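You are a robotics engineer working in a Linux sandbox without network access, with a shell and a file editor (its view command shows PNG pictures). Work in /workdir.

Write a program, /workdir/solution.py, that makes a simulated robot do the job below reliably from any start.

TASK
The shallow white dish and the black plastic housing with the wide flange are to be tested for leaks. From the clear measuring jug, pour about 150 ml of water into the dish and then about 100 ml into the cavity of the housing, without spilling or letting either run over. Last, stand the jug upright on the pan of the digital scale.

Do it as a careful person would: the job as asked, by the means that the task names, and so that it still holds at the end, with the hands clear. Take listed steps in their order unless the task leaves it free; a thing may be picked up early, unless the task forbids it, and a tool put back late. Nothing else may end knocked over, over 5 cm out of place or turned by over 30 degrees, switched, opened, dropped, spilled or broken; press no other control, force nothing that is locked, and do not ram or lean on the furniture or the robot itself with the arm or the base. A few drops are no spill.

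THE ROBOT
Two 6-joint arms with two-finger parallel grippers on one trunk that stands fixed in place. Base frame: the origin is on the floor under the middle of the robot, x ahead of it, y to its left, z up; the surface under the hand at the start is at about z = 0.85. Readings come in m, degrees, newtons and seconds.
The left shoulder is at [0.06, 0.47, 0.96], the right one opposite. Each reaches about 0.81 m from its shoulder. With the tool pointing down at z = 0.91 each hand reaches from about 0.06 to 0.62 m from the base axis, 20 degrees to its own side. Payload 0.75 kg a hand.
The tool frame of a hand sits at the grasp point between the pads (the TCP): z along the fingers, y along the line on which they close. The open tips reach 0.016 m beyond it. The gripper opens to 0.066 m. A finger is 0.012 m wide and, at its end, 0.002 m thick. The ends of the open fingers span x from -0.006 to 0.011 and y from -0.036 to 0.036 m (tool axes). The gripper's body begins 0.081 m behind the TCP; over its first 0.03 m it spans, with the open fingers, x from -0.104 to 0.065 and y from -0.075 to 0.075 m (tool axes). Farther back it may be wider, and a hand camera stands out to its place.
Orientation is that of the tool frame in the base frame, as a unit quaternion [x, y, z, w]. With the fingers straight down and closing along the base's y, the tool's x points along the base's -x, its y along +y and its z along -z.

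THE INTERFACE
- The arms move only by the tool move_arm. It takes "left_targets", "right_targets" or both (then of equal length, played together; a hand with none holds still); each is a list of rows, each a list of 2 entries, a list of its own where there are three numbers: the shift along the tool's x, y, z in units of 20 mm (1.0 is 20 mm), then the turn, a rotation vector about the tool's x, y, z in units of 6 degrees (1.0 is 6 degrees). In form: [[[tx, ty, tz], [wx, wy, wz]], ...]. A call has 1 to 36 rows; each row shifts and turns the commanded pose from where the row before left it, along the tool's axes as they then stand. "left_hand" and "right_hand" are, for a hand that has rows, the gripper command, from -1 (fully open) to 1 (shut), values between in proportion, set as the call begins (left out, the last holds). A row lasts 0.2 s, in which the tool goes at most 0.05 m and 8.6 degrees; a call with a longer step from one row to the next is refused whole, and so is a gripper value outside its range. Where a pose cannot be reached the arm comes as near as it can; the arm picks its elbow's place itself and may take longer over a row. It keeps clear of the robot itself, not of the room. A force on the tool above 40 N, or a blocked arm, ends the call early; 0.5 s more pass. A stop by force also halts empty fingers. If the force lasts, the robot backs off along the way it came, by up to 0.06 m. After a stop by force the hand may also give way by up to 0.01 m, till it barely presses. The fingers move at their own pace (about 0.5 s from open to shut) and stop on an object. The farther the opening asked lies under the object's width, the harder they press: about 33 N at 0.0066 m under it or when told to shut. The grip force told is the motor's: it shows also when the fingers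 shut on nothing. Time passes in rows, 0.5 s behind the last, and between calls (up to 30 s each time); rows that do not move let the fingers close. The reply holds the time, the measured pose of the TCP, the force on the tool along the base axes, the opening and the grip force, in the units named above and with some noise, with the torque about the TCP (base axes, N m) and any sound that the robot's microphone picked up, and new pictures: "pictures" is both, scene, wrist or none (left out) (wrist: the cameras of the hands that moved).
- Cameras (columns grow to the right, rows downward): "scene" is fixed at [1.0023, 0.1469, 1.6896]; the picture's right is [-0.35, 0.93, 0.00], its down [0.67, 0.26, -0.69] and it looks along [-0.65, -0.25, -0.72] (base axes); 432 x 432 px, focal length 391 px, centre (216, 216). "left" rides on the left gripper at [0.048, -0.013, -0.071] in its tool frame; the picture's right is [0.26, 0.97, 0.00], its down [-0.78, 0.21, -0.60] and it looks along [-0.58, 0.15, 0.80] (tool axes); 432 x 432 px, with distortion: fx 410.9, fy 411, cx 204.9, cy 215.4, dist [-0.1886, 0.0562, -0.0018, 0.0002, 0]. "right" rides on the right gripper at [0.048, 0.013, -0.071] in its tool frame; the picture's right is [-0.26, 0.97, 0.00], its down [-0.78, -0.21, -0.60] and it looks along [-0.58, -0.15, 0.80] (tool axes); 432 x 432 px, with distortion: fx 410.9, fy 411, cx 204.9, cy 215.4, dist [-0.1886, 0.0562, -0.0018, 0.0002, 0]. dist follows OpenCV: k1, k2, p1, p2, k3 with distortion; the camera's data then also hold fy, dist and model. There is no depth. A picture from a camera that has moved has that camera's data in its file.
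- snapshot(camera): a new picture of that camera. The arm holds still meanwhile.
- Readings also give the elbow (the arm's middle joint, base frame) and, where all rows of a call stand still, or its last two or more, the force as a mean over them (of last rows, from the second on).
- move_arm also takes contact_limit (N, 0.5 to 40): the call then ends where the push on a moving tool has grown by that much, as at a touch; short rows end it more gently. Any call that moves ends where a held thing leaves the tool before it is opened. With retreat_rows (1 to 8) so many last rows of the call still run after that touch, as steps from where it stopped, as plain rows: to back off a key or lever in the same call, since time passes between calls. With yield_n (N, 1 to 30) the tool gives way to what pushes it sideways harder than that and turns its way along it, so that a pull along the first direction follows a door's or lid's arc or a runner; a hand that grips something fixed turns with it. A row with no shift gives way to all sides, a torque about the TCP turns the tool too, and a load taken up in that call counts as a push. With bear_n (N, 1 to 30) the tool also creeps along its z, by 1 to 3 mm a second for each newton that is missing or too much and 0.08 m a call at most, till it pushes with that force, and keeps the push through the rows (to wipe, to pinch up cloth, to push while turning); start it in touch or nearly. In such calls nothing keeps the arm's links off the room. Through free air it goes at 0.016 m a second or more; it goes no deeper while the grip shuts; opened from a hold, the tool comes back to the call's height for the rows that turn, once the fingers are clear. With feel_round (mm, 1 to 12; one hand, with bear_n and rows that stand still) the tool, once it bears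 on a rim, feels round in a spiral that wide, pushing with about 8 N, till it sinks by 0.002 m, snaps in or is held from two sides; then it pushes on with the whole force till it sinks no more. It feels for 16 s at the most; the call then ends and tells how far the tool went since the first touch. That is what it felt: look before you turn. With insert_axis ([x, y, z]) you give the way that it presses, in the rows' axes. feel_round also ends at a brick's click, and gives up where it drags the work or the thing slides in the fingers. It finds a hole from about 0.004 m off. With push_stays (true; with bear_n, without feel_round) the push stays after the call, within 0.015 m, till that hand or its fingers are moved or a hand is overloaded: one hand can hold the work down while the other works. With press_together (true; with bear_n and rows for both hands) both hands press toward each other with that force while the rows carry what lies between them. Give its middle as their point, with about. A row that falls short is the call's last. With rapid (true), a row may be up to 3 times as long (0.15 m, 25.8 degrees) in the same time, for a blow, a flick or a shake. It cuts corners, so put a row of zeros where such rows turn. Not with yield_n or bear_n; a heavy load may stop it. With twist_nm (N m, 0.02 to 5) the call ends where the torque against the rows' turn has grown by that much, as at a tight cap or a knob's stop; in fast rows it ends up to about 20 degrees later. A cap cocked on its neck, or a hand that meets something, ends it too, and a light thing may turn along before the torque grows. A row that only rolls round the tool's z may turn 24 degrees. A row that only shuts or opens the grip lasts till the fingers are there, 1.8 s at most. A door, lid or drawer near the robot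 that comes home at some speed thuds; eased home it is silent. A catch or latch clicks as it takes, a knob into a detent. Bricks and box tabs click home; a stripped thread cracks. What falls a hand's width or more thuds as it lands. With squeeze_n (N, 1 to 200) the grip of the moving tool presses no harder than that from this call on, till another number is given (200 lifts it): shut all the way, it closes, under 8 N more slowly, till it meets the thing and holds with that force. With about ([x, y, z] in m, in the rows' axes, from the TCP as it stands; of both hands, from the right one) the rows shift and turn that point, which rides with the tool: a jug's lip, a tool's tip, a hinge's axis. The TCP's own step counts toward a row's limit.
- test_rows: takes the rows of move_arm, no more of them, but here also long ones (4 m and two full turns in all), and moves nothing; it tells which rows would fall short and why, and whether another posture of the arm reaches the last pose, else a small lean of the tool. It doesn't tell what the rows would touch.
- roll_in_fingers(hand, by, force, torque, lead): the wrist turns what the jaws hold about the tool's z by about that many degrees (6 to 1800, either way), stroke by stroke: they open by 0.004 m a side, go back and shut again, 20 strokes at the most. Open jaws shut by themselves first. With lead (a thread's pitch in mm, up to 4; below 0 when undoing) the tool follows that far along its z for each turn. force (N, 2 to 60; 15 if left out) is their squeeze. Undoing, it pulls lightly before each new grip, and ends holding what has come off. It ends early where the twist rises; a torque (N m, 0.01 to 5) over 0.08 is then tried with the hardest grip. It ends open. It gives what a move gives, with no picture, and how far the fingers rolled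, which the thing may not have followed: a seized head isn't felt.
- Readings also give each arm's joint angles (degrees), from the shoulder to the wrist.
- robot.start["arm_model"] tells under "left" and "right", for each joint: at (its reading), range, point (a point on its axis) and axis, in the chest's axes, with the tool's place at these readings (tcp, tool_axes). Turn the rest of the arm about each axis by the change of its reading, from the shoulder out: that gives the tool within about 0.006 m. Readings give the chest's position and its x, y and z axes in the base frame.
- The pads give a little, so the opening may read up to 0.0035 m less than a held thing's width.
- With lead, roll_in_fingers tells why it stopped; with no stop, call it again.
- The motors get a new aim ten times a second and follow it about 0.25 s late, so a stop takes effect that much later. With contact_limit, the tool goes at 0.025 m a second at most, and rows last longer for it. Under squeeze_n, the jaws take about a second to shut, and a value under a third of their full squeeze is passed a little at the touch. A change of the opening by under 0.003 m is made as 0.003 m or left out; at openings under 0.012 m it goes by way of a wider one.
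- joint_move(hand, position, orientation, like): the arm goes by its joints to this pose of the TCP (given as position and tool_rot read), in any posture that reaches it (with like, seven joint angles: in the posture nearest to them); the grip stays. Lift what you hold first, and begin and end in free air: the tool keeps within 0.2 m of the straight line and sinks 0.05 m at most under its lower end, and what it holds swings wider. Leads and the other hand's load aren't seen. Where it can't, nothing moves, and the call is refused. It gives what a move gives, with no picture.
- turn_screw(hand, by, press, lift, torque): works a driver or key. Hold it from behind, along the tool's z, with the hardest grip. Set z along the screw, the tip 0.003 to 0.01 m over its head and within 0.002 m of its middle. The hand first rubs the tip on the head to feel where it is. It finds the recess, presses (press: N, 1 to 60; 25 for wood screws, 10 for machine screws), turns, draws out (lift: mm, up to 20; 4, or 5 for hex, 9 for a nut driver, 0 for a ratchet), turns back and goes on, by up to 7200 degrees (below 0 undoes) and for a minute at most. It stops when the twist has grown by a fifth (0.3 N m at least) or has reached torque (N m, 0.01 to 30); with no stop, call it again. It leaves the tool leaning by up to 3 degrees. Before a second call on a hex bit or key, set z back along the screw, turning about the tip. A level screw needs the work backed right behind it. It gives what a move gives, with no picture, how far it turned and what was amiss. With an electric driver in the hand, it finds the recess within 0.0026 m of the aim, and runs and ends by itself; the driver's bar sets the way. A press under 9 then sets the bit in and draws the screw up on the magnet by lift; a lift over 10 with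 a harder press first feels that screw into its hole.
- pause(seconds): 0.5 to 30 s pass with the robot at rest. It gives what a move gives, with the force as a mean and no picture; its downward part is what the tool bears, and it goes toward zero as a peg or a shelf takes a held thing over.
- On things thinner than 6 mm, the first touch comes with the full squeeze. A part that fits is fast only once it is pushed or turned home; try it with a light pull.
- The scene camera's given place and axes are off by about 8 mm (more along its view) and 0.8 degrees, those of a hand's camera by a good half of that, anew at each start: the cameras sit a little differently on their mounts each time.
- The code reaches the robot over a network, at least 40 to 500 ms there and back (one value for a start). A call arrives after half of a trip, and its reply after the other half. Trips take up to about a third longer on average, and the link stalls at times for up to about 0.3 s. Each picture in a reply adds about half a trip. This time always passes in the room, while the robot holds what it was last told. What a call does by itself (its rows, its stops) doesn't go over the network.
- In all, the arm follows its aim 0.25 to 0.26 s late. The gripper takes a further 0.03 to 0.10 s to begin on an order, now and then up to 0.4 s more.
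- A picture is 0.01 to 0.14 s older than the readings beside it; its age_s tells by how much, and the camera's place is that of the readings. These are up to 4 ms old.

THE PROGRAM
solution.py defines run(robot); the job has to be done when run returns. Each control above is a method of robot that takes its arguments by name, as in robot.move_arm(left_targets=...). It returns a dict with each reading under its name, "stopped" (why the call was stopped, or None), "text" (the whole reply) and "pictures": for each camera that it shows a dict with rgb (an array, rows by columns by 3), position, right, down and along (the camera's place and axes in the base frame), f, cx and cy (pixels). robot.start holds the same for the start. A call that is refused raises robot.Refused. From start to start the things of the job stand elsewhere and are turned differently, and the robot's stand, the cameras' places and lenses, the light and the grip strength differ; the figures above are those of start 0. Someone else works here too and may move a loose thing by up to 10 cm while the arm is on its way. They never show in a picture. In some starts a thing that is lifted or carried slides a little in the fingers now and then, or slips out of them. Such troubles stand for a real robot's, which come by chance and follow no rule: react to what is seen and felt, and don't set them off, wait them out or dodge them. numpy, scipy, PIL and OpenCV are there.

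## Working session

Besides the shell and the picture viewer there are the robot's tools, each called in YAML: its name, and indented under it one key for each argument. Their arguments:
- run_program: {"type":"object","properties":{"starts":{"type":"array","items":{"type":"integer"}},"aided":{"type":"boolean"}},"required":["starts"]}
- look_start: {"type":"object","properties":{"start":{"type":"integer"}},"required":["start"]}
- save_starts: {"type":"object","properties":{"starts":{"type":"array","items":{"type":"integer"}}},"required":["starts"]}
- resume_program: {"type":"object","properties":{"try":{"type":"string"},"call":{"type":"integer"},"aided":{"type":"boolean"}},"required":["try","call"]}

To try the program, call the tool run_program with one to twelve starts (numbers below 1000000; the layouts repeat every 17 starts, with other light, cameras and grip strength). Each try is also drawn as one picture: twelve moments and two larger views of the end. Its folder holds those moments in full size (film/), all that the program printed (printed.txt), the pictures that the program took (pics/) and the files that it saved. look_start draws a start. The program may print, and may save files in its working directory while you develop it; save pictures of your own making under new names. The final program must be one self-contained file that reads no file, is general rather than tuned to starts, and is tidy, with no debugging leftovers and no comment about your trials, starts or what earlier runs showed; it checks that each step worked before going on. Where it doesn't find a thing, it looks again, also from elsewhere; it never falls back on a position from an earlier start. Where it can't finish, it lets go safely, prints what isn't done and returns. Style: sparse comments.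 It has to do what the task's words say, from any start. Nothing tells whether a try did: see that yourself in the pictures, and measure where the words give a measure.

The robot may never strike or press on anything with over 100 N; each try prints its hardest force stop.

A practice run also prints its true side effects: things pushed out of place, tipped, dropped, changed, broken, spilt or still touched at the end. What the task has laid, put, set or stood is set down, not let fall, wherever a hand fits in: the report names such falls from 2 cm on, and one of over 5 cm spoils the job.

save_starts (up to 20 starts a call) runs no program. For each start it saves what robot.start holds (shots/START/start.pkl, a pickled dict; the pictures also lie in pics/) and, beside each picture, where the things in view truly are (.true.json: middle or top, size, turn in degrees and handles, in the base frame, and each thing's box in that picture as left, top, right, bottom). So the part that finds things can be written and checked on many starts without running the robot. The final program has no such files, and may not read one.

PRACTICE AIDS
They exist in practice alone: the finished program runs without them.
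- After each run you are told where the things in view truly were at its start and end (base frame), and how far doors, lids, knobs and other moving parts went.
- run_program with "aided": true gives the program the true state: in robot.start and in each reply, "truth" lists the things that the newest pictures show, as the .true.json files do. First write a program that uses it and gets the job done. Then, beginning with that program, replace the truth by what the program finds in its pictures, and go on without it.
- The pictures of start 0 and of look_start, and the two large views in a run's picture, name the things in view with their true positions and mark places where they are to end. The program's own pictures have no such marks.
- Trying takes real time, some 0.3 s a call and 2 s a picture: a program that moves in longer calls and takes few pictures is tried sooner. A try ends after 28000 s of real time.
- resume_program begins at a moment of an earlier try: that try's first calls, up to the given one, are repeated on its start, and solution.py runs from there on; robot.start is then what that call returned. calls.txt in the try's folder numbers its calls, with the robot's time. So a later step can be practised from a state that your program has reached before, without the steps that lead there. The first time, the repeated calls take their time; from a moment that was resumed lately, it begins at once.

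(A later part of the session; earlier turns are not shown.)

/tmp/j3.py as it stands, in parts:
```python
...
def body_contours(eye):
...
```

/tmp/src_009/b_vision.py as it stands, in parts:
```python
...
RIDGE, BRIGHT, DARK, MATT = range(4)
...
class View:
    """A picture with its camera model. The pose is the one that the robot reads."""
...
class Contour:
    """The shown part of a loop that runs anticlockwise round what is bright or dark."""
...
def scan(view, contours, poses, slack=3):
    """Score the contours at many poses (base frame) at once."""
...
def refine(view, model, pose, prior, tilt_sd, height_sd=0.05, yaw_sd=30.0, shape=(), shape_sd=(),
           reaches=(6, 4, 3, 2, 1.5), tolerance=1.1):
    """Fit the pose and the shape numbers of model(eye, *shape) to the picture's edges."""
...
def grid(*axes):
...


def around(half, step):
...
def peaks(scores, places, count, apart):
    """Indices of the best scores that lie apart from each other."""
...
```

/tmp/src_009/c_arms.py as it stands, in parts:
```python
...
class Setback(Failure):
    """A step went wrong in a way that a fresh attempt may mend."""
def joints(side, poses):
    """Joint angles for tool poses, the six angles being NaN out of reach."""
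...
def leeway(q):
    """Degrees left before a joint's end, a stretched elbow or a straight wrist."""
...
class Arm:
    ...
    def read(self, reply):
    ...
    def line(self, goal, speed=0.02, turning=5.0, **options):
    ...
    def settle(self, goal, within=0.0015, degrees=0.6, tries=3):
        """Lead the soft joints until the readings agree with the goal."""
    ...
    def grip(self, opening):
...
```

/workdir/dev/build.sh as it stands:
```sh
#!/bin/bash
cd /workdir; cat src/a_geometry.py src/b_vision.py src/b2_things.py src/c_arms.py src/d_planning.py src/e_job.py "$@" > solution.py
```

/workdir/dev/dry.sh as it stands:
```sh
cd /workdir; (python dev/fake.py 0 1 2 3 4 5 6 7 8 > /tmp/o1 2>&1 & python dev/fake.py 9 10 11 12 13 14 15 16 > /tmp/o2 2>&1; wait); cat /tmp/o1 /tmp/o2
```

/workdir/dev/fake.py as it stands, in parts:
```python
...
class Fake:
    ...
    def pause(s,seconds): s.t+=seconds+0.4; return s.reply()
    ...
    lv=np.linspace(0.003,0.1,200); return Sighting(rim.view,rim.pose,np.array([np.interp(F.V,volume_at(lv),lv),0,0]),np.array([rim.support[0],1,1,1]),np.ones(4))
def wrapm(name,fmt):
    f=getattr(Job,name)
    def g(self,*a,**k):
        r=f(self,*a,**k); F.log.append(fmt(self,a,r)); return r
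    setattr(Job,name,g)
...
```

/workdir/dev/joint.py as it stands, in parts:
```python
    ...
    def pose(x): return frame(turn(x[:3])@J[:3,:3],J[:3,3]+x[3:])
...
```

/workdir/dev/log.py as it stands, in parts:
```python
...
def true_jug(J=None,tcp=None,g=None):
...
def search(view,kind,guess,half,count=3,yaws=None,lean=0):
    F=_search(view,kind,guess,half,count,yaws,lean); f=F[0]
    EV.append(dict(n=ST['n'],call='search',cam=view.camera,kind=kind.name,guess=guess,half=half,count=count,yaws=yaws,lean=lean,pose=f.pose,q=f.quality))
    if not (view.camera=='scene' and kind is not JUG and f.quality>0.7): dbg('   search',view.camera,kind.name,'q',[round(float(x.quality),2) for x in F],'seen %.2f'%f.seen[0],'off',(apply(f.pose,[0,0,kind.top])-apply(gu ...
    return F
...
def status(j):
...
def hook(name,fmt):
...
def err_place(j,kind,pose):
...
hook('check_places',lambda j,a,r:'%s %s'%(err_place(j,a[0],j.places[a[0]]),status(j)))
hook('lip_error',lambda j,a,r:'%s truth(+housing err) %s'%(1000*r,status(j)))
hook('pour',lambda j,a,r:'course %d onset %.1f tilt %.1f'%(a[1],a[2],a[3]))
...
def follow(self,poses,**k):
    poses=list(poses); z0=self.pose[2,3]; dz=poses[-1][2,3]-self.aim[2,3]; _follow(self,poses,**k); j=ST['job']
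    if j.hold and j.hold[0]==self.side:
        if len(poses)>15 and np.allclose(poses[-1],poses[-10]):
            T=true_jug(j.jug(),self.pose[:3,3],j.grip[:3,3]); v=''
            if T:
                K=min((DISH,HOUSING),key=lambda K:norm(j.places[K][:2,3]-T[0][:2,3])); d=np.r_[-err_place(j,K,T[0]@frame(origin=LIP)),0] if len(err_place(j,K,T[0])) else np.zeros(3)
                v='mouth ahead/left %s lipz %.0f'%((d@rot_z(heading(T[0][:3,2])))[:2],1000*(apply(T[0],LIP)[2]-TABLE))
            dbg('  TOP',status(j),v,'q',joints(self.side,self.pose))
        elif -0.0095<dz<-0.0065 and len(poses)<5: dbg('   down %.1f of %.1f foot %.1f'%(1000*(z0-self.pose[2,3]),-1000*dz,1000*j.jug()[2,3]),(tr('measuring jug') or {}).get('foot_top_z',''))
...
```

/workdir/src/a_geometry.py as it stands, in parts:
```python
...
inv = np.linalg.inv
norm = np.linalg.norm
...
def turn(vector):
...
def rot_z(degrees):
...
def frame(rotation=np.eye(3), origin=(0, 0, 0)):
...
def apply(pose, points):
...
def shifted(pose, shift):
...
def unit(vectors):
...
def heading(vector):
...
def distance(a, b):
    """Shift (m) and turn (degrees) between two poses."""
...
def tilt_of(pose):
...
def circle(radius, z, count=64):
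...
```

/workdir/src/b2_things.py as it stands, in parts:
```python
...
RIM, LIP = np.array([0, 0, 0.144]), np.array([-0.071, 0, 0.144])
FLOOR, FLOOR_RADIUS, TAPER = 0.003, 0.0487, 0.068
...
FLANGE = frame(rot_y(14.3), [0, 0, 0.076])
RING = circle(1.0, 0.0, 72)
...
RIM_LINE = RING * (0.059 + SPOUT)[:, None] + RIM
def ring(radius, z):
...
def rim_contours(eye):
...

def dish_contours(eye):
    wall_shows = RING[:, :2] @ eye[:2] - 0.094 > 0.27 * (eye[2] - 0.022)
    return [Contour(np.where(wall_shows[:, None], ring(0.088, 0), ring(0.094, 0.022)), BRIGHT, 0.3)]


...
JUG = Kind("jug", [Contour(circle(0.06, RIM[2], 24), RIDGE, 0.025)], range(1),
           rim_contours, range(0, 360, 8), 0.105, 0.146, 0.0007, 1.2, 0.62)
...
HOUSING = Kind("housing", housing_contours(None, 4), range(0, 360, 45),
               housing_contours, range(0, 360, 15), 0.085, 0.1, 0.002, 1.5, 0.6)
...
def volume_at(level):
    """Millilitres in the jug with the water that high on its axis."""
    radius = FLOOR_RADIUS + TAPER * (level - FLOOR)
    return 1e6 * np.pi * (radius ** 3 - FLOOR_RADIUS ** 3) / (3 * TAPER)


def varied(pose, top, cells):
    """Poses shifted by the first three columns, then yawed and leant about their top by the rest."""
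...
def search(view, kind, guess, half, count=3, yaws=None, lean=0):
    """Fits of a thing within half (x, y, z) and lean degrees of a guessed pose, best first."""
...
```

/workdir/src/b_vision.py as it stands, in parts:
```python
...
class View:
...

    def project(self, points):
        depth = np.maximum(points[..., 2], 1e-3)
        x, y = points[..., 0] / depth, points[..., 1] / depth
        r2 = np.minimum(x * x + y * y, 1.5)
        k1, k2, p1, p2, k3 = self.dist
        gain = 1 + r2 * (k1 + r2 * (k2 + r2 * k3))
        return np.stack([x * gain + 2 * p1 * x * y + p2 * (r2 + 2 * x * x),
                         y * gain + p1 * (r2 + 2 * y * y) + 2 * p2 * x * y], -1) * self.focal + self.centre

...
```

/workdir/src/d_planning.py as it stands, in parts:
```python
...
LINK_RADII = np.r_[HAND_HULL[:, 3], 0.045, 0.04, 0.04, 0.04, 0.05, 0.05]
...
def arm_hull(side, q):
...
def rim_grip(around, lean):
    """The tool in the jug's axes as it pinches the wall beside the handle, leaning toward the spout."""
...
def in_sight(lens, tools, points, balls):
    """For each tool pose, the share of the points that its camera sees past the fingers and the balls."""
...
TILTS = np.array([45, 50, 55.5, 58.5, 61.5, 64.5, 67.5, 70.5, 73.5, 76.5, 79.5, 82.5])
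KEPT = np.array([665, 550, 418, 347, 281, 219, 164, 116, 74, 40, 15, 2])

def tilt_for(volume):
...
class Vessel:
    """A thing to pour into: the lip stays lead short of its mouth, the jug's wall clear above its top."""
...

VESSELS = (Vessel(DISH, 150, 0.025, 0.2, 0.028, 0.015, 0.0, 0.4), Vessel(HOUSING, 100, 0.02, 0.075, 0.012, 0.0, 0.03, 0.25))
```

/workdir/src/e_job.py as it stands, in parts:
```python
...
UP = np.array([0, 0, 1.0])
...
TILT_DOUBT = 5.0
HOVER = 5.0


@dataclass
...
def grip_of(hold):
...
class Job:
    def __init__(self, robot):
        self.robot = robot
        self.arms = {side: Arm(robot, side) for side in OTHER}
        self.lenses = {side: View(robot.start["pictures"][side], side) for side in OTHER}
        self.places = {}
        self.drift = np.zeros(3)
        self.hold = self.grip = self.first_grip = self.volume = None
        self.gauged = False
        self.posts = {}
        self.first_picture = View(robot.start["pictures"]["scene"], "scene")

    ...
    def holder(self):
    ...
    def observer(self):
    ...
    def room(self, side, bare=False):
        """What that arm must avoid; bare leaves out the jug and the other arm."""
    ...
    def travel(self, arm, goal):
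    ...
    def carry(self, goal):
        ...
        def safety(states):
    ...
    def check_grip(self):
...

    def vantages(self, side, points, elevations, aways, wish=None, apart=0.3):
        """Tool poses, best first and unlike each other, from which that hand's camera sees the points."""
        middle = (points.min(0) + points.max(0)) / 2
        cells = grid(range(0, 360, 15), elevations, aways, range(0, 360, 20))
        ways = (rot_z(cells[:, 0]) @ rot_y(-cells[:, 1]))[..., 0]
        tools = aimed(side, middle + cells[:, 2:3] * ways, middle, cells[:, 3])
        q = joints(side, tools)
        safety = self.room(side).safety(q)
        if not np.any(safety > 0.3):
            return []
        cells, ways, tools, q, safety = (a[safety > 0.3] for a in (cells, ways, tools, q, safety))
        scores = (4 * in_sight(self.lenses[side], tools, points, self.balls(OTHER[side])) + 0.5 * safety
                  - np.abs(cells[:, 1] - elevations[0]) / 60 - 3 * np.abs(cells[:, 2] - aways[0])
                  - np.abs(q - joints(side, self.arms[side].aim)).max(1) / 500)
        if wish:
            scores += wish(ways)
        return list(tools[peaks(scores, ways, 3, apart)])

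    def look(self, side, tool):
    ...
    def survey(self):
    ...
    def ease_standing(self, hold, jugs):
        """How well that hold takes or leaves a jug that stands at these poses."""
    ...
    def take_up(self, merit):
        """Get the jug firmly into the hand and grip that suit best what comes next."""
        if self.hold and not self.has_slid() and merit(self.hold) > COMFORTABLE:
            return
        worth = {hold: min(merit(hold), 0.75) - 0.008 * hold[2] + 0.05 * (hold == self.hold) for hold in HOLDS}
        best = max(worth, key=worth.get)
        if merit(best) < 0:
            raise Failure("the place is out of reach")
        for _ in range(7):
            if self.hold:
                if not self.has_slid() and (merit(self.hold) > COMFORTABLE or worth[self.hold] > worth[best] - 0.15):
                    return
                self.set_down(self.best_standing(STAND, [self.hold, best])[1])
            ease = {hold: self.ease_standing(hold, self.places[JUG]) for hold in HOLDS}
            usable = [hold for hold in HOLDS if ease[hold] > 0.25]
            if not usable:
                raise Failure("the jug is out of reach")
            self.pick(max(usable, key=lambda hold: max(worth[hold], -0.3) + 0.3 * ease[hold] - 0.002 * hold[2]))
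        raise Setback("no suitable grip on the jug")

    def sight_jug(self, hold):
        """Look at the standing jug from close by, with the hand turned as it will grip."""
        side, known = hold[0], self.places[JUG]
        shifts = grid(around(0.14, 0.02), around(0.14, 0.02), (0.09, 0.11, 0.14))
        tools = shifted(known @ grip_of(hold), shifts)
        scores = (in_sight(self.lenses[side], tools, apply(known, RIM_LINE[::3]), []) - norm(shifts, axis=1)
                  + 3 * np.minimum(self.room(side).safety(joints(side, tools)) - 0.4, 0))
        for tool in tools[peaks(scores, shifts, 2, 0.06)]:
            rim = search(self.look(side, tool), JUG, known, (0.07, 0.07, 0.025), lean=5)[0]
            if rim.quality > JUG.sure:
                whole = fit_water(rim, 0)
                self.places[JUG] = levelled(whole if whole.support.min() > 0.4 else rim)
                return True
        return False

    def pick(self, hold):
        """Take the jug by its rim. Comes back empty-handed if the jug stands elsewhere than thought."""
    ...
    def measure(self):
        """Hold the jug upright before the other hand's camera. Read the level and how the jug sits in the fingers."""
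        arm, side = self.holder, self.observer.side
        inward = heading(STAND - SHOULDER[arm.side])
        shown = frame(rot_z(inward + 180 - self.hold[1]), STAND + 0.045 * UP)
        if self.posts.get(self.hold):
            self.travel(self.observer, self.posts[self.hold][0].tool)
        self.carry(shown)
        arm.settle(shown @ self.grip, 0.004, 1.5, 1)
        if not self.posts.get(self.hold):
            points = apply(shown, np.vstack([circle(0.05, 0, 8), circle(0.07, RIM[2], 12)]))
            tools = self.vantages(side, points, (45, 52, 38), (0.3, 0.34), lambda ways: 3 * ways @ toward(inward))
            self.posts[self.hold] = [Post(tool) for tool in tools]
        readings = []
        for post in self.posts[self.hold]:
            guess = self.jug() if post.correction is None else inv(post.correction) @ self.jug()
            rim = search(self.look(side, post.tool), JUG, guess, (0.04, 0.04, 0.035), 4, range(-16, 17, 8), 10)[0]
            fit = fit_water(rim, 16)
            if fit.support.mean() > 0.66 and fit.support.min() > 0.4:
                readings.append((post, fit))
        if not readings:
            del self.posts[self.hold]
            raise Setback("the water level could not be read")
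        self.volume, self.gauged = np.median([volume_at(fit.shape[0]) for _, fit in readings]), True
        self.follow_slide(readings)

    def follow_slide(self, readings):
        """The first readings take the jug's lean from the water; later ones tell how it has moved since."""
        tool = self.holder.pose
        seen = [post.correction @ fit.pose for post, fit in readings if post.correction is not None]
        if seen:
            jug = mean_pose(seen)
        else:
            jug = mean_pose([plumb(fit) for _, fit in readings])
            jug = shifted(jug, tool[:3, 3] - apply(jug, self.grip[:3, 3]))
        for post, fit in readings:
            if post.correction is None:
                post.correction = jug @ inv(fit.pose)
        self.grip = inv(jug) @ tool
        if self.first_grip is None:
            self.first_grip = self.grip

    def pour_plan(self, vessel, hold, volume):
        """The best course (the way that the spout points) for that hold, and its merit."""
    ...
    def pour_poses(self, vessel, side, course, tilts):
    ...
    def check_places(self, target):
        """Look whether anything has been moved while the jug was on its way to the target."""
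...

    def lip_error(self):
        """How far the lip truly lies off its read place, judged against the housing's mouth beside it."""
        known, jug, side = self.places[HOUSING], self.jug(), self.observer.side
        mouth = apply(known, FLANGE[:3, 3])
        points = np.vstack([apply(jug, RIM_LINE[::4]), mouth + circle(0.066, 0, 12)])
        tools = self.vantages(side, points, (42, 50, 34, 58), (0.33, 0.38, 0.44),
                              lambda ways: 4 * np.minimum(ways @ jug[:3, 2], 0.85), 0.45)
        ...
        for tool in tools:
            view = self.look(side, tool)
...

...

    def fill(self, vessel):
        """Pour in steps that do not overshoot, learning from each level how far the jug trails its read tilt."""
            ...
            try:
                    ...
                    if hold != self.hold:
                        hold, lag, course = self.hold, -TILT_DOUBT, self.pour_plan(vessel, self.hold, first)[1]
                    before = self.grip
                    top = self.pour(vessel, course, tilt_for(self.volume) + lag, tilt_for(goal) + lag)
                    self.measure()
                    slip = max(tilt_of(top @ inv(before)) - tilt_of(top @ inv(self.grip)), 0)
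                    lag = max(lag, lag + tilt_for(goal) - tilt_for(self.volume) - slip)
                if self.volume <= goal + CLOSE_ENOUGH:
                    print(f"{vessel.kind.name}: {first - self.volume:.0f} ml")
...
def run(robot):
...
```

View /tmp/a.png

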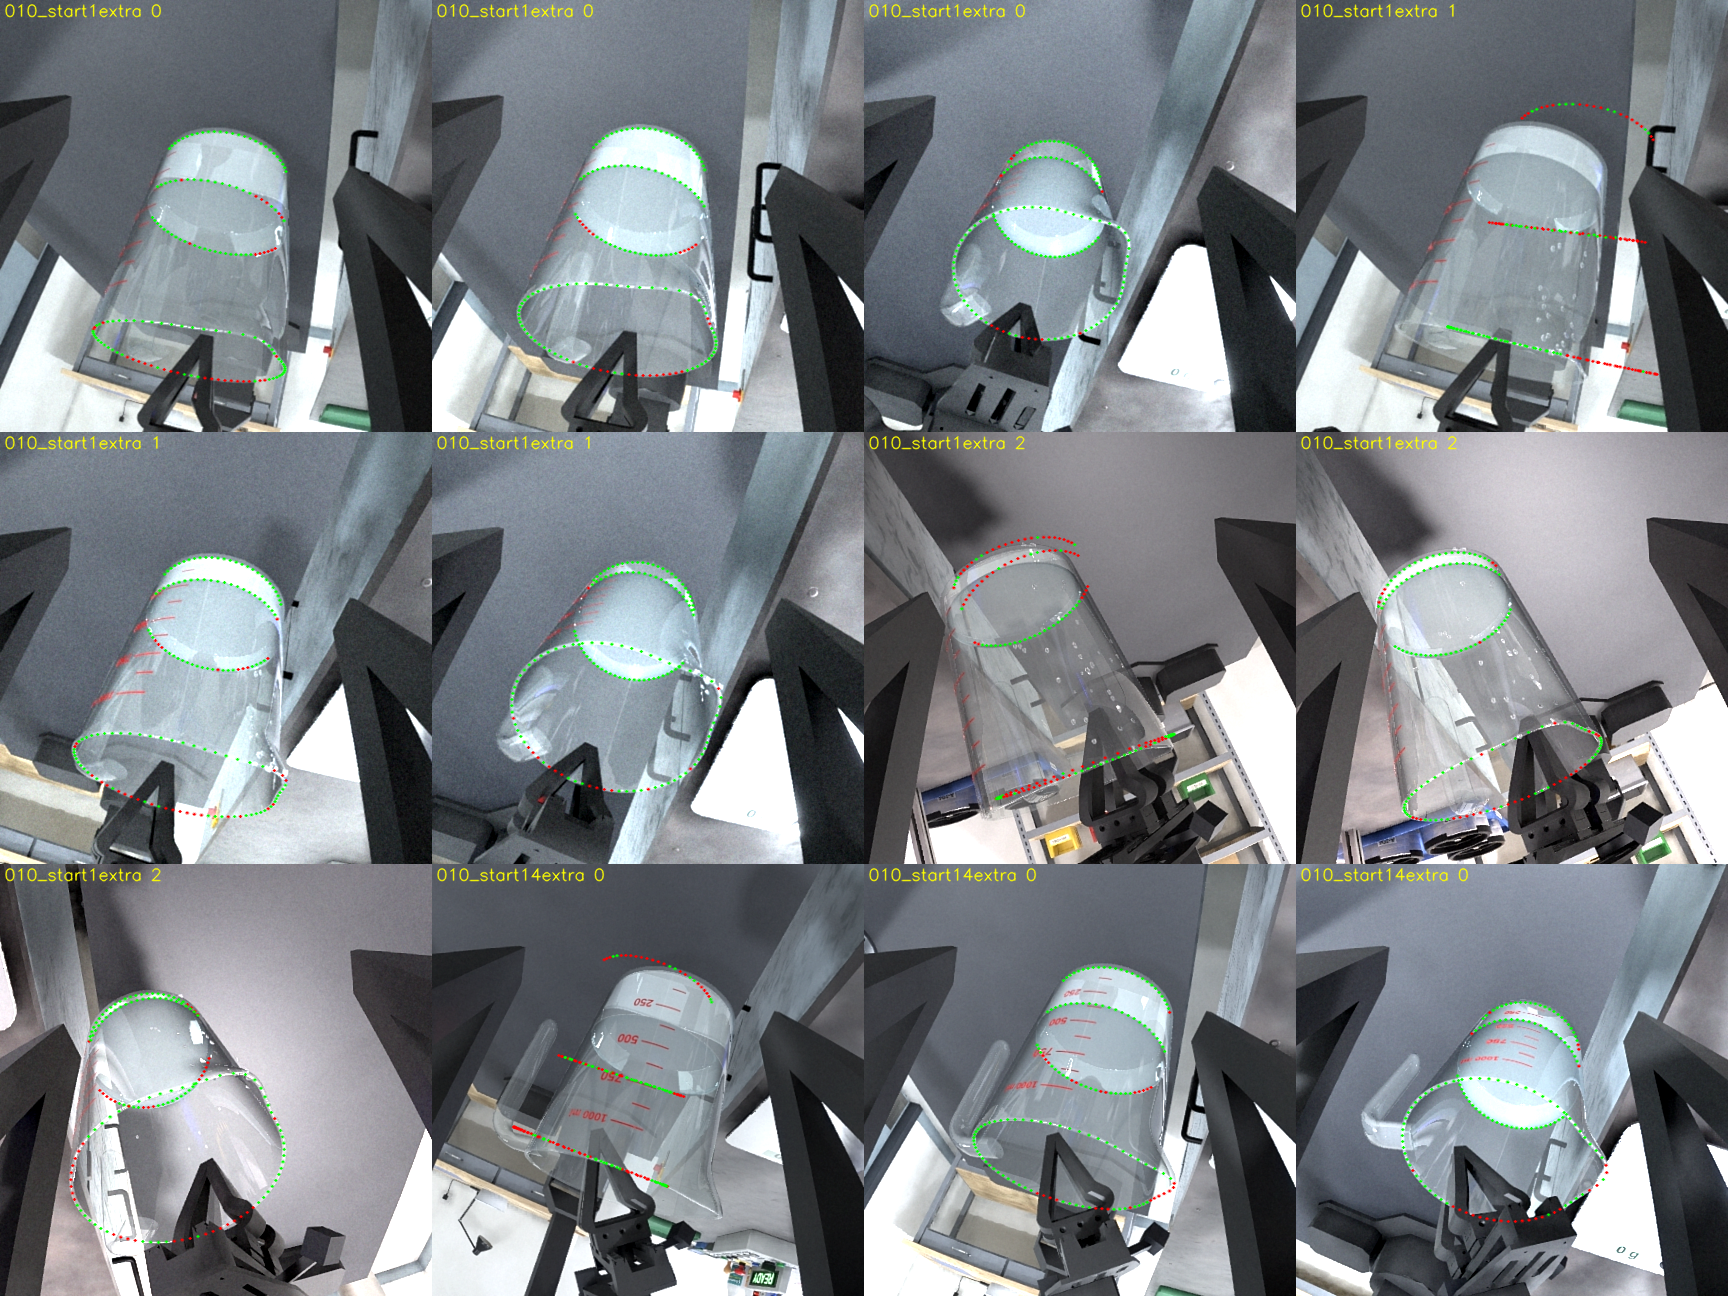

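```bash
cd /workdir; cp -r src /tmp/src_010; python - <<'E'
def sub(f,a,b):
    s=open(f).read(); assert s.count(a)==1,(f,a,s.count(a)); open(f,'w').write(s.replace(a,b))
T='src/b2_things.py'; P='src/d_planning.py'; J='src/e_job.py'; V='src/b_vision.py'
sub(T,"return 1e6 * np.pi * (radius ** 3 - FLOOR_RADIUS ** 3) / (3 * TAPER)","return 0.95e6 * np.pi * (radius ** 3 - FLOOR_RADIUS ** 3) / (3 * TAPER)")
sub(P,"[665, 550, 418, 347, 281, 219, 164, 116, 74, 40, 15, 2]","[632, 523, 397, 330, 267, 208, 156, 110, 70, 38, 14, 2]")
sub(J,"(45, 52, 38), (0.3, 0.34)","(40, 35, 45), (0.29, 0.33)")
sub(J,"""            jug = shifted(jug, tool[:3, 3] - apply(jug, self.grip[:3, 3]))
""","""            pinched = rot_z(heading(self.jug()[:3, 0]) - heading(jug[:3, 0])) @ self.grip[:3, 3]
            jug = shifted(jug, tool[:3, 3] - apply(jug, pinched))
""")
E
cat > /tmp/dd.py <<'E'
import sys; sys.argv=['x']
exec(open('/workdir/dev/fake.py').read().split("if __name__")[0])
for name in ('sight_jug','scene_drift','rim_is_below','find'):
    def mk(name):
        f=getattr(Job,name)
        def g(self,*a,**k):
            r=f(self,*a,**k); print(name,r); return r
        setattr(Job,name,g)
    mk(name)
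F=Fake('7',7); j=Job(F); j.survey(); print(j.places[JUG][:3,3],heading(j.places[JUG][:3,0])); j.pick(('right',57,35)); print(j.hold)
E
python /tmp/dd.py
```

```text
[ 0.4996 -0.2497  0.85  ] -73.0
sight_jug False
find None
None
```

```bash
cd /workdir; cat > /tmp/dd.py <<'E'
import sys; sys.argv=['x']
exec(open('/workdir/dev/fake.py').read().split("if __name__")[0])
for n in ('7','15','14'):
  F=Fake(n,7); self=Job(F); self.survey(); known=self.places[JUG]; side='right'; print(n,known[:3,3],heading(known[:3,0]))
  for hold in [(side,57,35),(side,57,25),(side,57,15),(side,57,0)]:
    shifts = grid(around(0.14, 0.02), around(0.14, 0.02), (0.09, 0.11, 0.14))
    tools = shifted(known @ grip_of(hold), shifts)
    s=in_sight(self.lenses[side], tools, apply(known, RIM_LINE[::3]), []); sf=self.room(side).safety(joints(side, tools))
    sc=s-norm(shifts,axis=1)+3*np.minimum(sf-0.4,0); i=np.argmax(sc); print(hold,self.ease_standing(hold,known),shifts[i],s[i],sf[i],joints(side,tools[i]).round())
E
python /tmp/dd.py
```

```text
7 [ 0.4996 -0.2497  0.85  ] -73.0
('right', 57, 35) -6.6 [-0.1  -0.08  0.09] 0.0 0.4512081698529518 [ 27.  27.  59. -25. 119. 125.]
('right', 57, 25) -6.6 [-0.12  0.    0.09] 0.1458631 0.4208156394722759 [ 34.  29.  53. -15. 120. 135.]
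('right', 57, 15) -6.6 [-0.08  0.    0.09] 0.32715905 0.5066578991410542 [ 29.  33.  43.  -8. 117. 132.]
('right', 57, 0) -6.6 [-0.06  0.02  0.09] 0.46546498 0.6222016724174253 [ 26.  32.  44.   3. 107. 133.]
15 [ 0.4127 -0.2739  0.85  ] -156.0
('right', 57, 35) 0.6929504811500341 [0.   0.06 0.09] 0.34169045 0.41785677524618736 [  21.   25.   63.   23.  120. -145.]
('right', 57, 25) 1.0 [0.06 0.02 0.09] 0.6700351 0.4116877397511824 [  16.   31.   50.   16.  120. -151.]
('right', 57, 15) 1.0 [0.06 0.02 0.11] 0.80337805 0.8694451460676409 [  17.   24.   54.   11.  113. -151.]
('right', 57, 0) 1.0 [0.12 0.02 0.09] 0.9915519 1.0 [  18.   27.   52.    4.   99. -153.]
14 [ 0.3754 -0.3857  0.85  ] -72.0
('right', 57, 35) 1.0 [-0.04  0.1   0.09] 0.8015595 0.5108551476152816 [ 36.  20.  71. -21. 118. 135.]
('right', 57, 25) 1.0 [0.   0.14 0.09] 0.9186163 0.43768451570636463 [ 35.  29.  53. -15. 119. 134.]
('right', 57, 15) 1.0 [0.   0.14 0.09] 0.9789515 1.0 [ 33.  23.  60.  -7. 111. 135.]
('right', 57, 0) 1.0 [0.   0.14 0.09] 1.0 1.0 [ 28.  15.  70.   3.  97. 133.]
```

```bash
cd /workdir; cat > dev/sub.py <<'E'
def sub(f,a,b):
    s=open(f).read(); assert s.count(a)==1,(f,a,s.count(a)); open(f,'w').write(s.replace(a,b))
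def between(f,a,b,new):
    s=open(f).read(); assert s.count(a)==1,(f,a,s.count(a)); i=s.index(a); k=s.index(b,i); open(f,'w').write(s[:i]+new+s[k:])
T='src/b2_things.py'; P='src/d_planning.py'; J='src/e_job.py'; V='src/b_vision.py'; A='src/c_arms.py'; G='src/a_geometry.py'
E
python - <<'E'
exec(open('/workdir/dev/sub.py').read())
between(J,"        side, known = hold[0], self.places[JUG]\n","            rim = search(self.look(side, tool), JUG, known",'''        (side, round_rim, lean), known = hold, self.places[JUG]
        cells = grid(around(0.14, 0.02), around(0.14, 0.02), (0.09, 0.11, 0.14), (0, 1, 2))
        grips = np.array([rim_grip(round_rim, share * lean) for share in (1, 0.6, 0.2)])
        shifts = cells[:, :3]
        tools = shifted(known @ grips[cells[:, 3].astype(int)], shifts)
        scores = (in_sight(self.lenses[side], tools, apply(known, RIM_LINE[::3]), []) - norm(shifts, axis=1)
                  + 3 * np.minimum(self.room(side).safety(joints(side, tools)) - 0.4, 0) - 0.003 * lean * cells[:, 3])
        for tool in tools[peaks(scores, shifts, 2, 0.06)]:
''')
sub(J,'''            self.pick(max(usable, key=lambda hold: max(worth[hold], -0.3) + 0.3 * ease[hold] - 0.002 * hold[2]))
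''','''            tried.append(max(usable, key=lambda hold: max(worth[hold], -0.3) + 0.3 * ease[hold] - 0.002 * hold[2]
                             - 0.3 * max(tried.count(hold) - 1, 0)))
            self.pick(tried[-1])
''')
sub(J,'''        for _ in range(7):
            if self.hold:''','''        tried = []
        for _ in range(8):
            if self.hold:''')
sub(J,"with the hand turned as it will grip.","with the hand turned much as it will grip.")
E
python dev/fake.py 7 & python dev/fake.py 15; wait
```

```text
15 pick(r57/35) pour(c310 m0.68) p down pick(l35/0) pour(c210 m1.00) p | dish: 150 ml housing: 100 ml Done. | t 296 pics 34 calls 118 cpu 3
7 pick(r-35/24) down pick(r57/35) pour(c320 m1.00) p down pick(l35/12) pour(c260 m0.58) [measure/fill 0.16@0] p | dish: 150 ml housing: 95 ml Done. | t 328 pics 37 calls 137 cpu 3
```

```bash
cd /workdir; python - <<'E'
exec(open('/workdir/dev/sub.py').read())
sub(V,'''    def project(self, points):
''','''    def without(self, other):
        """The picture less another from the same place, so that only what has moved shows."""
        view = View(self.picture, self.camera)
        view.gray = self.gray - other.gray
        return view

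    def project(self, points):
''')
sub(T,'''def dish_contours(eye):''','''def body_contours(eye):
    """The rim and the outline of the glass, each layer of which brightens what lies behind it."""
    outside = RING[:, :2] @ eye[:2] - 0.06 > TAPER * (eye[2] - RIM[2])
    top, foot = ring(0.0597, RIM[2]), ring(0.0505, 0)
    contours = rim_contours(eye) + [Contour(RIM_LINE * [1.012, 1.012, 1], BRIGHT, 0.04, ~outside)]
    if outside.sum() > 4:
        contours += [Contour(RIM_LINE, DARK, 0.04, outside), Contour(foot, BRIGHT, 0.04, outside)]
        for index in np.flatnonzero(outside != np.roll(outside, 1)):
            ends = (top[index], foot[index]) if outside[index] else (foot[index], top[index])
            contours.append(Contour(np.linspace(*ends, 22), BRIGHT, 0.04, slice(2, -2)))
    return contours


def dish_contours(eye):''')
open(T,'a').write('''

def fit_moved(views, guesses, half):
    """The tipped jug in two pictures between which it alone has moved: its two poses and their quality."""
    views = [views[0].without(views[1]), views[1].without(views[0])]
    camera = views[0].pose
    cells = grid(around(half, 0.0045), around(half, 0.0045), around(half / 2, 0.025),
                 around(6, 6), around(4, 4), around(4, 4))
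    cells = cells[norm(cells[:, :2], axis=1) < 1.1 * half]
    cells[:, :3] = cells[:, :3] @ camera[:3, :3].T
    poses = [varied(guess, RIM[2], cells) for guess in guesses]
    scores = sum(scan(view, body_contours(apply(inv(guess), camera[:3, 3])), tries)
                 for view, guess, tries in zip(views, guesses, poses))
    found = []
    for index in peaks(scores, cells * [1, 1, 1, 0.0005, 0.001, 0.001], 5, 0.01):
        fits = [refine(view, body_contours, tries[index], tries[index], 3.0, 0.03, 5.0, tolerance=1.3)
                for view, tries in zip(views, poses)]
        first, second = (apply(fit.pose, LIP) - apply(guess, LIP) for fit, guess in zip(fits, guesses))
        found.append(([fit.pose for fit in fits],
                      np.mean([fit.support[:2] for fit in fits] + [[fit.support.mean()] * 2 for fit in fits])
                      - 4 * norm(first - second)))
    return max(found, key=lambda pair: pair[1])
''')
between(J,"    def lip_error(self):","    def fill(self, vessel):",'''    def sight_lip(self, tool, lift, expected, half):
        """The lip's error as seen from one place against the housing's mouth, with its weight, or None."""
        arm, side, known = self.holder, self.observer.side, self.places[HOUSING]
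        self.travel(self.observer, tool)
        self.robot.pause(seconds=0.5)
        views, jugs = [self.view(side)], [self.jug()]
        arm.line(shifted(arm.aim, lift * UP), 0.012)
        views.append(self.view(side))
        jugs.append(self.jug())
        housing = search(views[int(lift > 0)], HOUSING, frame(origin=known[:3, 3]), (0.06, 0.06, 0.04), 2, lean=5)[0]
        if housing.quality < HOUSING.sure:
            return None
        eye, mouth, seen = views[0].pose[:3, 3], apply(known, FLANGE[:3, 3]), apply(housing.pose, FLANGE[:3, 3])
        ray = unit(mouth - eye)
        skew = frame(turn(np.cross(ray, unit(seen - eye))), seen) @ frame(origin=-mouth)
        poses, quality = fit_moved(views, skew @ shifted(np.array(jugs), expected), half)
        if quality < 0.35:
            return None
        error = np.mean(apply(inv(skew) @ np.array(poses), LIP) - apply(np.array(jugs), LIP), 0)
        return error, (np.eye(3) - np.outer(ray, ray)) / 0.005 ** 2 + np.outer(ray, ray) / 0.012 ** 2

    def lip_error(self, hover):
        """How far the lip truly lies off its read place. Two sightings must agree, or one with the last result."""
        jug = hover @ inv(self.grip)
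        points = np.vstack([apply(shifted(jug, 0.03 * UP), RIM_LINE[::4]),
                            apply(self.places[HOUSING], FLANGE[:3, 3]) + circle(0.066, 0, 12)])
        expected, sightings, lift = np.zeros(3), [], -LIFT
        if self.aiming:
            expected, tools = self.aiming
            sightings.append((expected, np.eye(3) / 0.007 ** 2))
        else:
            tools = self.vantages(self.observer.side, points, (42, 50, 34, 58), (0.36, 0.33, 0.42),
                                  lambda ways: 3 * np.minimum(ways @ jug[:3, 2], 0.85), 0.45, 4)
        for index, tool in enumerate(tools):
            sighting = self.sight_lip(tool, lift, expected, 0.03 if self.aiming else 0.05)
            lift = -lift
            if sighting is None:
                continue
            for error, weight in sightings:
                gap = sighting[0] - error
                if gap @ np.linalg.solve(inv(weight) + inv(sighting[1]), gap) < 6:
                    error = np.linalg.solve(weight + sighting[1], weight @ error + sighting[1] @ sighting[0])
                    self.aiming = error, tools[index:] + tools[:index]
                    return error
            sightings.append(sighting)
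        self.aiming = None
        raise Setback("the lip could not be made out over the housing")

    def pour(self, vessel, course, onset, tilt):
        """Bring the lip over the vessel, tip the jug from short of the onset to that tilt and tip it back."""
        arm, hover, error = self.holder, onset - HOVER, np.zeros(3)

        def tools(tilts):
            return shifted(self.pour_poses(vessel, arm.side, course, tilts), -error) @ self.grip

        if vessel.kind is HOUSING and self.aiming:
            error = self.aiming[0]
        high = shifted(tools(hover), vessel.headroom * UP)
        self.carry(high @ inv(self.grip))
        self.check_places(vessel.kind)
        if vessel.kind is HOUSING:
            arm.settle(high, 0.004, 2.0, 1)
            error = self.lip_error(tools(hover))
        arm.line(arm.aim @ inv(arm.pose) @ tools(hover), 0.012, 3.0)
        arm.settle(tools(hover), 0.002, 1.0, 2)
        self.check_grip()
        lead, asked, self.gauged = arm.aim @ inv(arm.pose), tilt - 0.3, False
        tilts = np.r_[np.arange(hover, onset - 1, 1.0), np.arange(onset - 1, asked, vessel.pace), asked]
        try:
            for _ in range(4):
                arm.follow(lead @ tools(tilts))
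                short = tilt - tilt_of(self.jug())
                if short < 0.2:
                    break
                tilts = np.linspace(asked, asked + short, int(short / vessel.pace) + 2)[1:]
                asked += short
            arm.follow([arm.aim] * 12)
            return arm.pose
        finally:
            reached = min(tilt_of(inv(lead) @ arm.aim @ inv(self.grip)), asked)
            arm.follow(lead @ tools(np.r_[np.arange(reached, hover, -2.0), [hover] * 2]))

''')
between(J,"                    slip = max(","                if self.volume <= goal + CLOSE","""                    reached = min(tilt_of(top @ inv(self.grip)), tilt_of(top @ inv(before)) + 1)
                    lag = reached - tilt_for(self.volume)
""")
sub(J,"hold, lag, course = self.hold, -TILT_DOUBT, self.pour_plan(vessel, self.hold, first)[1]\n","hold, lag, course = self.hold, -TILT_DOUBT, self.pour_plan(vessel, self.hold, first)[1]\n                        self.aiming = None\n")
sub(J,"self.hold = self.grip = self.first_grip = self.volume = None","self.hold = self.grip = self.first_grip = self.volume = self.aiming = None")
sub(J,"wish=None, apart=0.3):","wish=None, apart=0.3, count=3):")
sub(J,"peaks(scores, ways, 3, apart)","peaks(scores, ways, count, apart)")
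sub(J,"HOVER = 5.0\n","HOVER = 5.0\nLIFT = 0.03\n")
sub(P,"Vessel(HOUSING, 100, 0.02, 0.075, 0.012, 0.0, 0.03, 0.25))","\n           Vessel(HOUSING, 100, 0.018, 0.075, 0.012, 0.0, 0.045, 0.25))")
s=open(P).read().replace("0.4), \n","0.4),\n"); open(P,'w').write(s)
E
grep -n "hold = None\|self.hold, self.grip" src/e_job.py
```

```text
294:        self.hold, self.grip, self.first_grip, self.gauged = hold, grip, None, False
335:        self.hold = None
515:        first = hold = None
540:                hold = None
```

```bash
cd /workdir; python - <<'E'
exec(open('/workdir/dev/sub.py').read())
L='dev/log.py'
sub(L,"hook('lip_error',lambda j,a,r:'%s truth(+housing err) %s'%(1000*r,status(j)))","""def true_lip(j):
    J=j.jug(); T=true_jug(J,j.holder.pose[:3,3],j.grip[:3,3]); h=err_place(j,HOUSING,j.places[HOUSING])
    return (apply(T[0],LIP)-apply(J,LIP))*1000+np.r_[h,0] if T and len(h) else ''
hook('lip_error',lambda j,a,r:'%s true %s'%(1000*r,true_lip(j)))
_fit_moved=fit_moved
def fit_moved(views,guesses,half):
    r=_fit_moved(views,guesses,half); j=ST['job']; ST['fm']='q %.2f front %.2f cam moved %.1f %.2f'%(r[1],-views[0].pose[:3,2]@guesses[0][:3,2],1000*distance(views[0].pose,views[1].pose)[0],distance(views[0].pose,views[1].pose)[1])
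    EV.append(dict(n=ST['n'],call='pair',guesses=guesses,half=half,poses=r[0],q=r[1],known=j.places[HOUSING],jug=j.jug(),true=true_lip(j)))
    return r
hook('sight_lip',lambda j,a,r:'%s %s true %s'%(ST.pop('fm',''),None if r is None else 1000*r[0],true_lip(j)))""")
sub(L,"if len(poses)>15 and np.allclose(poses[-1],poses[-10]):","if len(poses)==12 and np.allclose(poses[-1],poses[0]):")
sub(L,"norm(j.places[K][:2,3]-T[0][:2,3])","norm(j.places[K][:2,3]-apply(T[0],LIP)[:2])")
sub(L,"if not (view.camera=='scene' and kind is not JUG and f.quality>0.7):","if not (kind is not JUG and f.quality>0.7):")
sub(L,"[round(float(x.quality),2) for x in F]","[round(float(x.quality),2) for x in F[:2]]")
open('dev/allposts.py','w').write('''

# ---- dev: all posts at the first aiming
_lip_error=Job.lip_error; _sight_lip=Job.sight_lip; _vantages=Job.vantages
def vantages(self,*a,**k):
    r=_vantages(self,*a,**k); ST['tools']=r; return r
def sight_lip(self,tool,lift,e,h):
    ST['used'].append(tool); ST['lift']=-lift; return _sight_lip(self,tool,lift,e,h)
def lip_error(self,hover):
    first=not self.aiming; ST['used']=[]; r=_lip_error(self,hover)
    if first:
        for tool in ST['tools'][len(ST['used']):]: self.sight_lip(tool,ST['lift'],np.zeros(3),0.05)
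    return r
Job.lip_error=lip_error; Job.sight_lip=sight_lip; Job.vantages=vantages
''')
sub('dev/fake.py',"def wrapm(","def fit_moved(views,guesses,half): return list(guesses),0.8\ndef wrapm(")
E
sh dev/dry.sh
```

```text
0 pick(r35/24) pour(c310 m0.82) p down pick(l35/0) pour(c200 m1.00) p down pick(r-35/0) | dish: 150 ml housing: 93 ml Done. | t 337 pics 39 calls 145 cpu 3
1 pick(r35/0) pour(c290 m0.95) p down pick(l35/0) pour(c230 m1.00) p p down pick(r-35/0) | dish: 150 ml housing: 100 ml Done. | t 386 pics 45 calls 164 cpu 3
2 pick(r-35/12) pour(c110 m1.00) p down pick(l35/0) pour(c230 m1.00) p p down pick(r-35/0) | dish: 150 ml housing: 100 ml Done. | t 375 pics 45 calls 163 cpu 3
3 pick(r-35/12) [look/measure -0.01@0] pour(c110 m1.00) p p down pick(l35/0) pour(c240 m1.00) p p down pick(r-35/0) | dish: 150 ml housing: 100 ml Done. | t 399 pics 49 calls 176 cpu 4
4 pick(r35/12) pour(c300 m0.70) p down pick(l-35/0) pour(c240 m0.93) [sight_lip/lip_error 0.10@98] p [measure/fill 0.00@0] down pick(r-35/0) | dish: 150 ml housing: 100 ml Done. | t 365 pics 39 calls 149 cpu 3
5 pick(r35/12) pour(c300 m1.00) p down pick(l35/0) pour(c210 m1.00) p | dish: 150 ml housing: 100 ml Done. | t 313 pics 36 calls 129 cpu 3
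6 pick(r-35/12) pour(c130 m0.86) p p down pick(l-35/0) pour(c210 m0.81) p p down pick(r-35/0) | dish: 150 ml housing: 100 ml Done. | t 425 pics 49 calls 182 cpu 4
7 pick(r-35/24) down pick(r57/35) pour(c320 m1.00) p down pick(l35/12) pour(c260 m0.59) [measure/fill 0.17@0] p | dish: 150 ml housing: 95 ml Done. | t 330 pics 39 calls 145 cpu 3
8 pick(r35/0) pour(c300 m0.95) p down pick(l-35/0) pour(c230 m0.84) p down pick(r-35/0) | dish: 150 ml housing: 100 ml Done. | t 363 pics 39 calls 149 cpu 3
9 pick(r-35/24) pour(c120 m0.68) p down pick(l35/0) pour(c210 m1.00) p down pick(r-35/0) | dish: 150 ml housing: 100 ml Done. | t 326 pics 39 calls 144 cpu 3
10 pick(r-57/35) [look/measure -0.92@0] pour(c110 m0.69) p down pick(l35/0) pour(c200 m1.00) p down pick(r-35/0) | dish: 150 ml housing: 100 ml Done. | t 325 pics 39 calls 144 cpu 3
11 pick(r-35/12) [look/measure -1.29@0] pour(c100 m0.86) p down pick(l35/12) pour(c240 m0.79) p down pick(r-35/0) | dish: 150 ml housing: 94 ml Done. | t 321 pics 39 calls 143 cpu 3
12 pick(r35/12) pour(c290 m0.72) p down pick(l35/0) pour(c210 m1.00) p | dish: 150 ml housing: 95 ml Done. | t 304 pics 36 calls 127 cpu 3
13 pick(r-35/12) pour(c130 m0.78) p p down pick(l35/0) pour(c200 m1.00) p p | dish: 150 ml housing: 100 ml Done. | t 369 pics 46 calls 160 cpu 4
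14 pick(r57/35) pour(c310 m0.47) p down pick(l35/0) pour(c200 m1.00) p p down pick(r-35/0) | dish: 143 ml housing: 100 ml Done. | t 387 pics 45 calls 165 cpu 3
15 pick(r57/35) pour(c310 m0.68) p down pick(l35/0) pour(c210 m1.00) p | dish: 150 ml housing: 100 ml Done. | t 294 pics 36 calls 127 cpu 3
16 pick(r35/0) pour(c290 m0.63) p down pick(l35/12) pour(c240 m0.80) p down pick(r-35/0) | dish: 150 ml housing: 100 ml Done. | t 326 pics 39 calls 143 cpu 3
```

```bash
cd /workdir; cat > /tmp/dd.py <<'E'
import sys; sys.argv=['x']
exec(open('/workdir/dev/fake.py').read().split("if __name__")[0])
_t=Job.travel
def travel(self,arm,goal):
    room=self.room(arm.side); q=joints(arm.side,arm.aim); s=room.safety(q)
    if s<0:
        H=arm_hull(arm.side,q); B=np.array(room.balls); d=norm(H[:,None]-B[None,:,:3],axis=2)-LINK_RADII[:,None]-B[:,3]
        i,k=np.unravel_index(d.argmin(),d.shape); print(arm.side,s,'leeway',leeway(q),q,'ball',i,k,d.min(),H[i],B[k])
    _t(self,arm,goal)
Job.travel=travel
for n in ('10','11','3'): F=Fake(n,int(n)); run(F)
E
python /tmp/dd.py
```

```text
left -0.9192892211897392 leeway -13.789338317846088 [-61.7979  37.0468  21.2107   0.0086 121.9986 -61.7934] ball 7 4 0.11870703783963674 [0.2484 0.0141 1.2211] [ 0.1224 -0.0469  1.1199  0.028 ]
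dish: 150 ml
housing: 100 ml
Done.
left -1.2852607418694821 leeway -19.278911128042232 [-61.9589  39.9047  15.7211   0.074  124.7315 -61.8023] ball 7 4 0.09767839343716264 [0.2482 0.0117 1.2209] [ 0.1662 -0.0512  1.1099  0.028 ]
dish: 150 ml
housing: 94 ml
Done.
left -0.00766645939940768 leeway -0.11499689099111521 [-61.306   29.5423  34.885   -0.0803 116.3959 -61.3412] ball 7 4 0.10371435811778032 [0.2452 0.0283 1.2208] [ 0.1662 -0.0512  1.1099  0.028 ]
dish: 150 ml
housing: 100 ml
Done.
```

```bash
cd /workdir; dev/build.sh dev/log.py dev/allposts.py; python -c "import ast;ast.parse(open('solution.py').read())"
```

```text
(no output)
```

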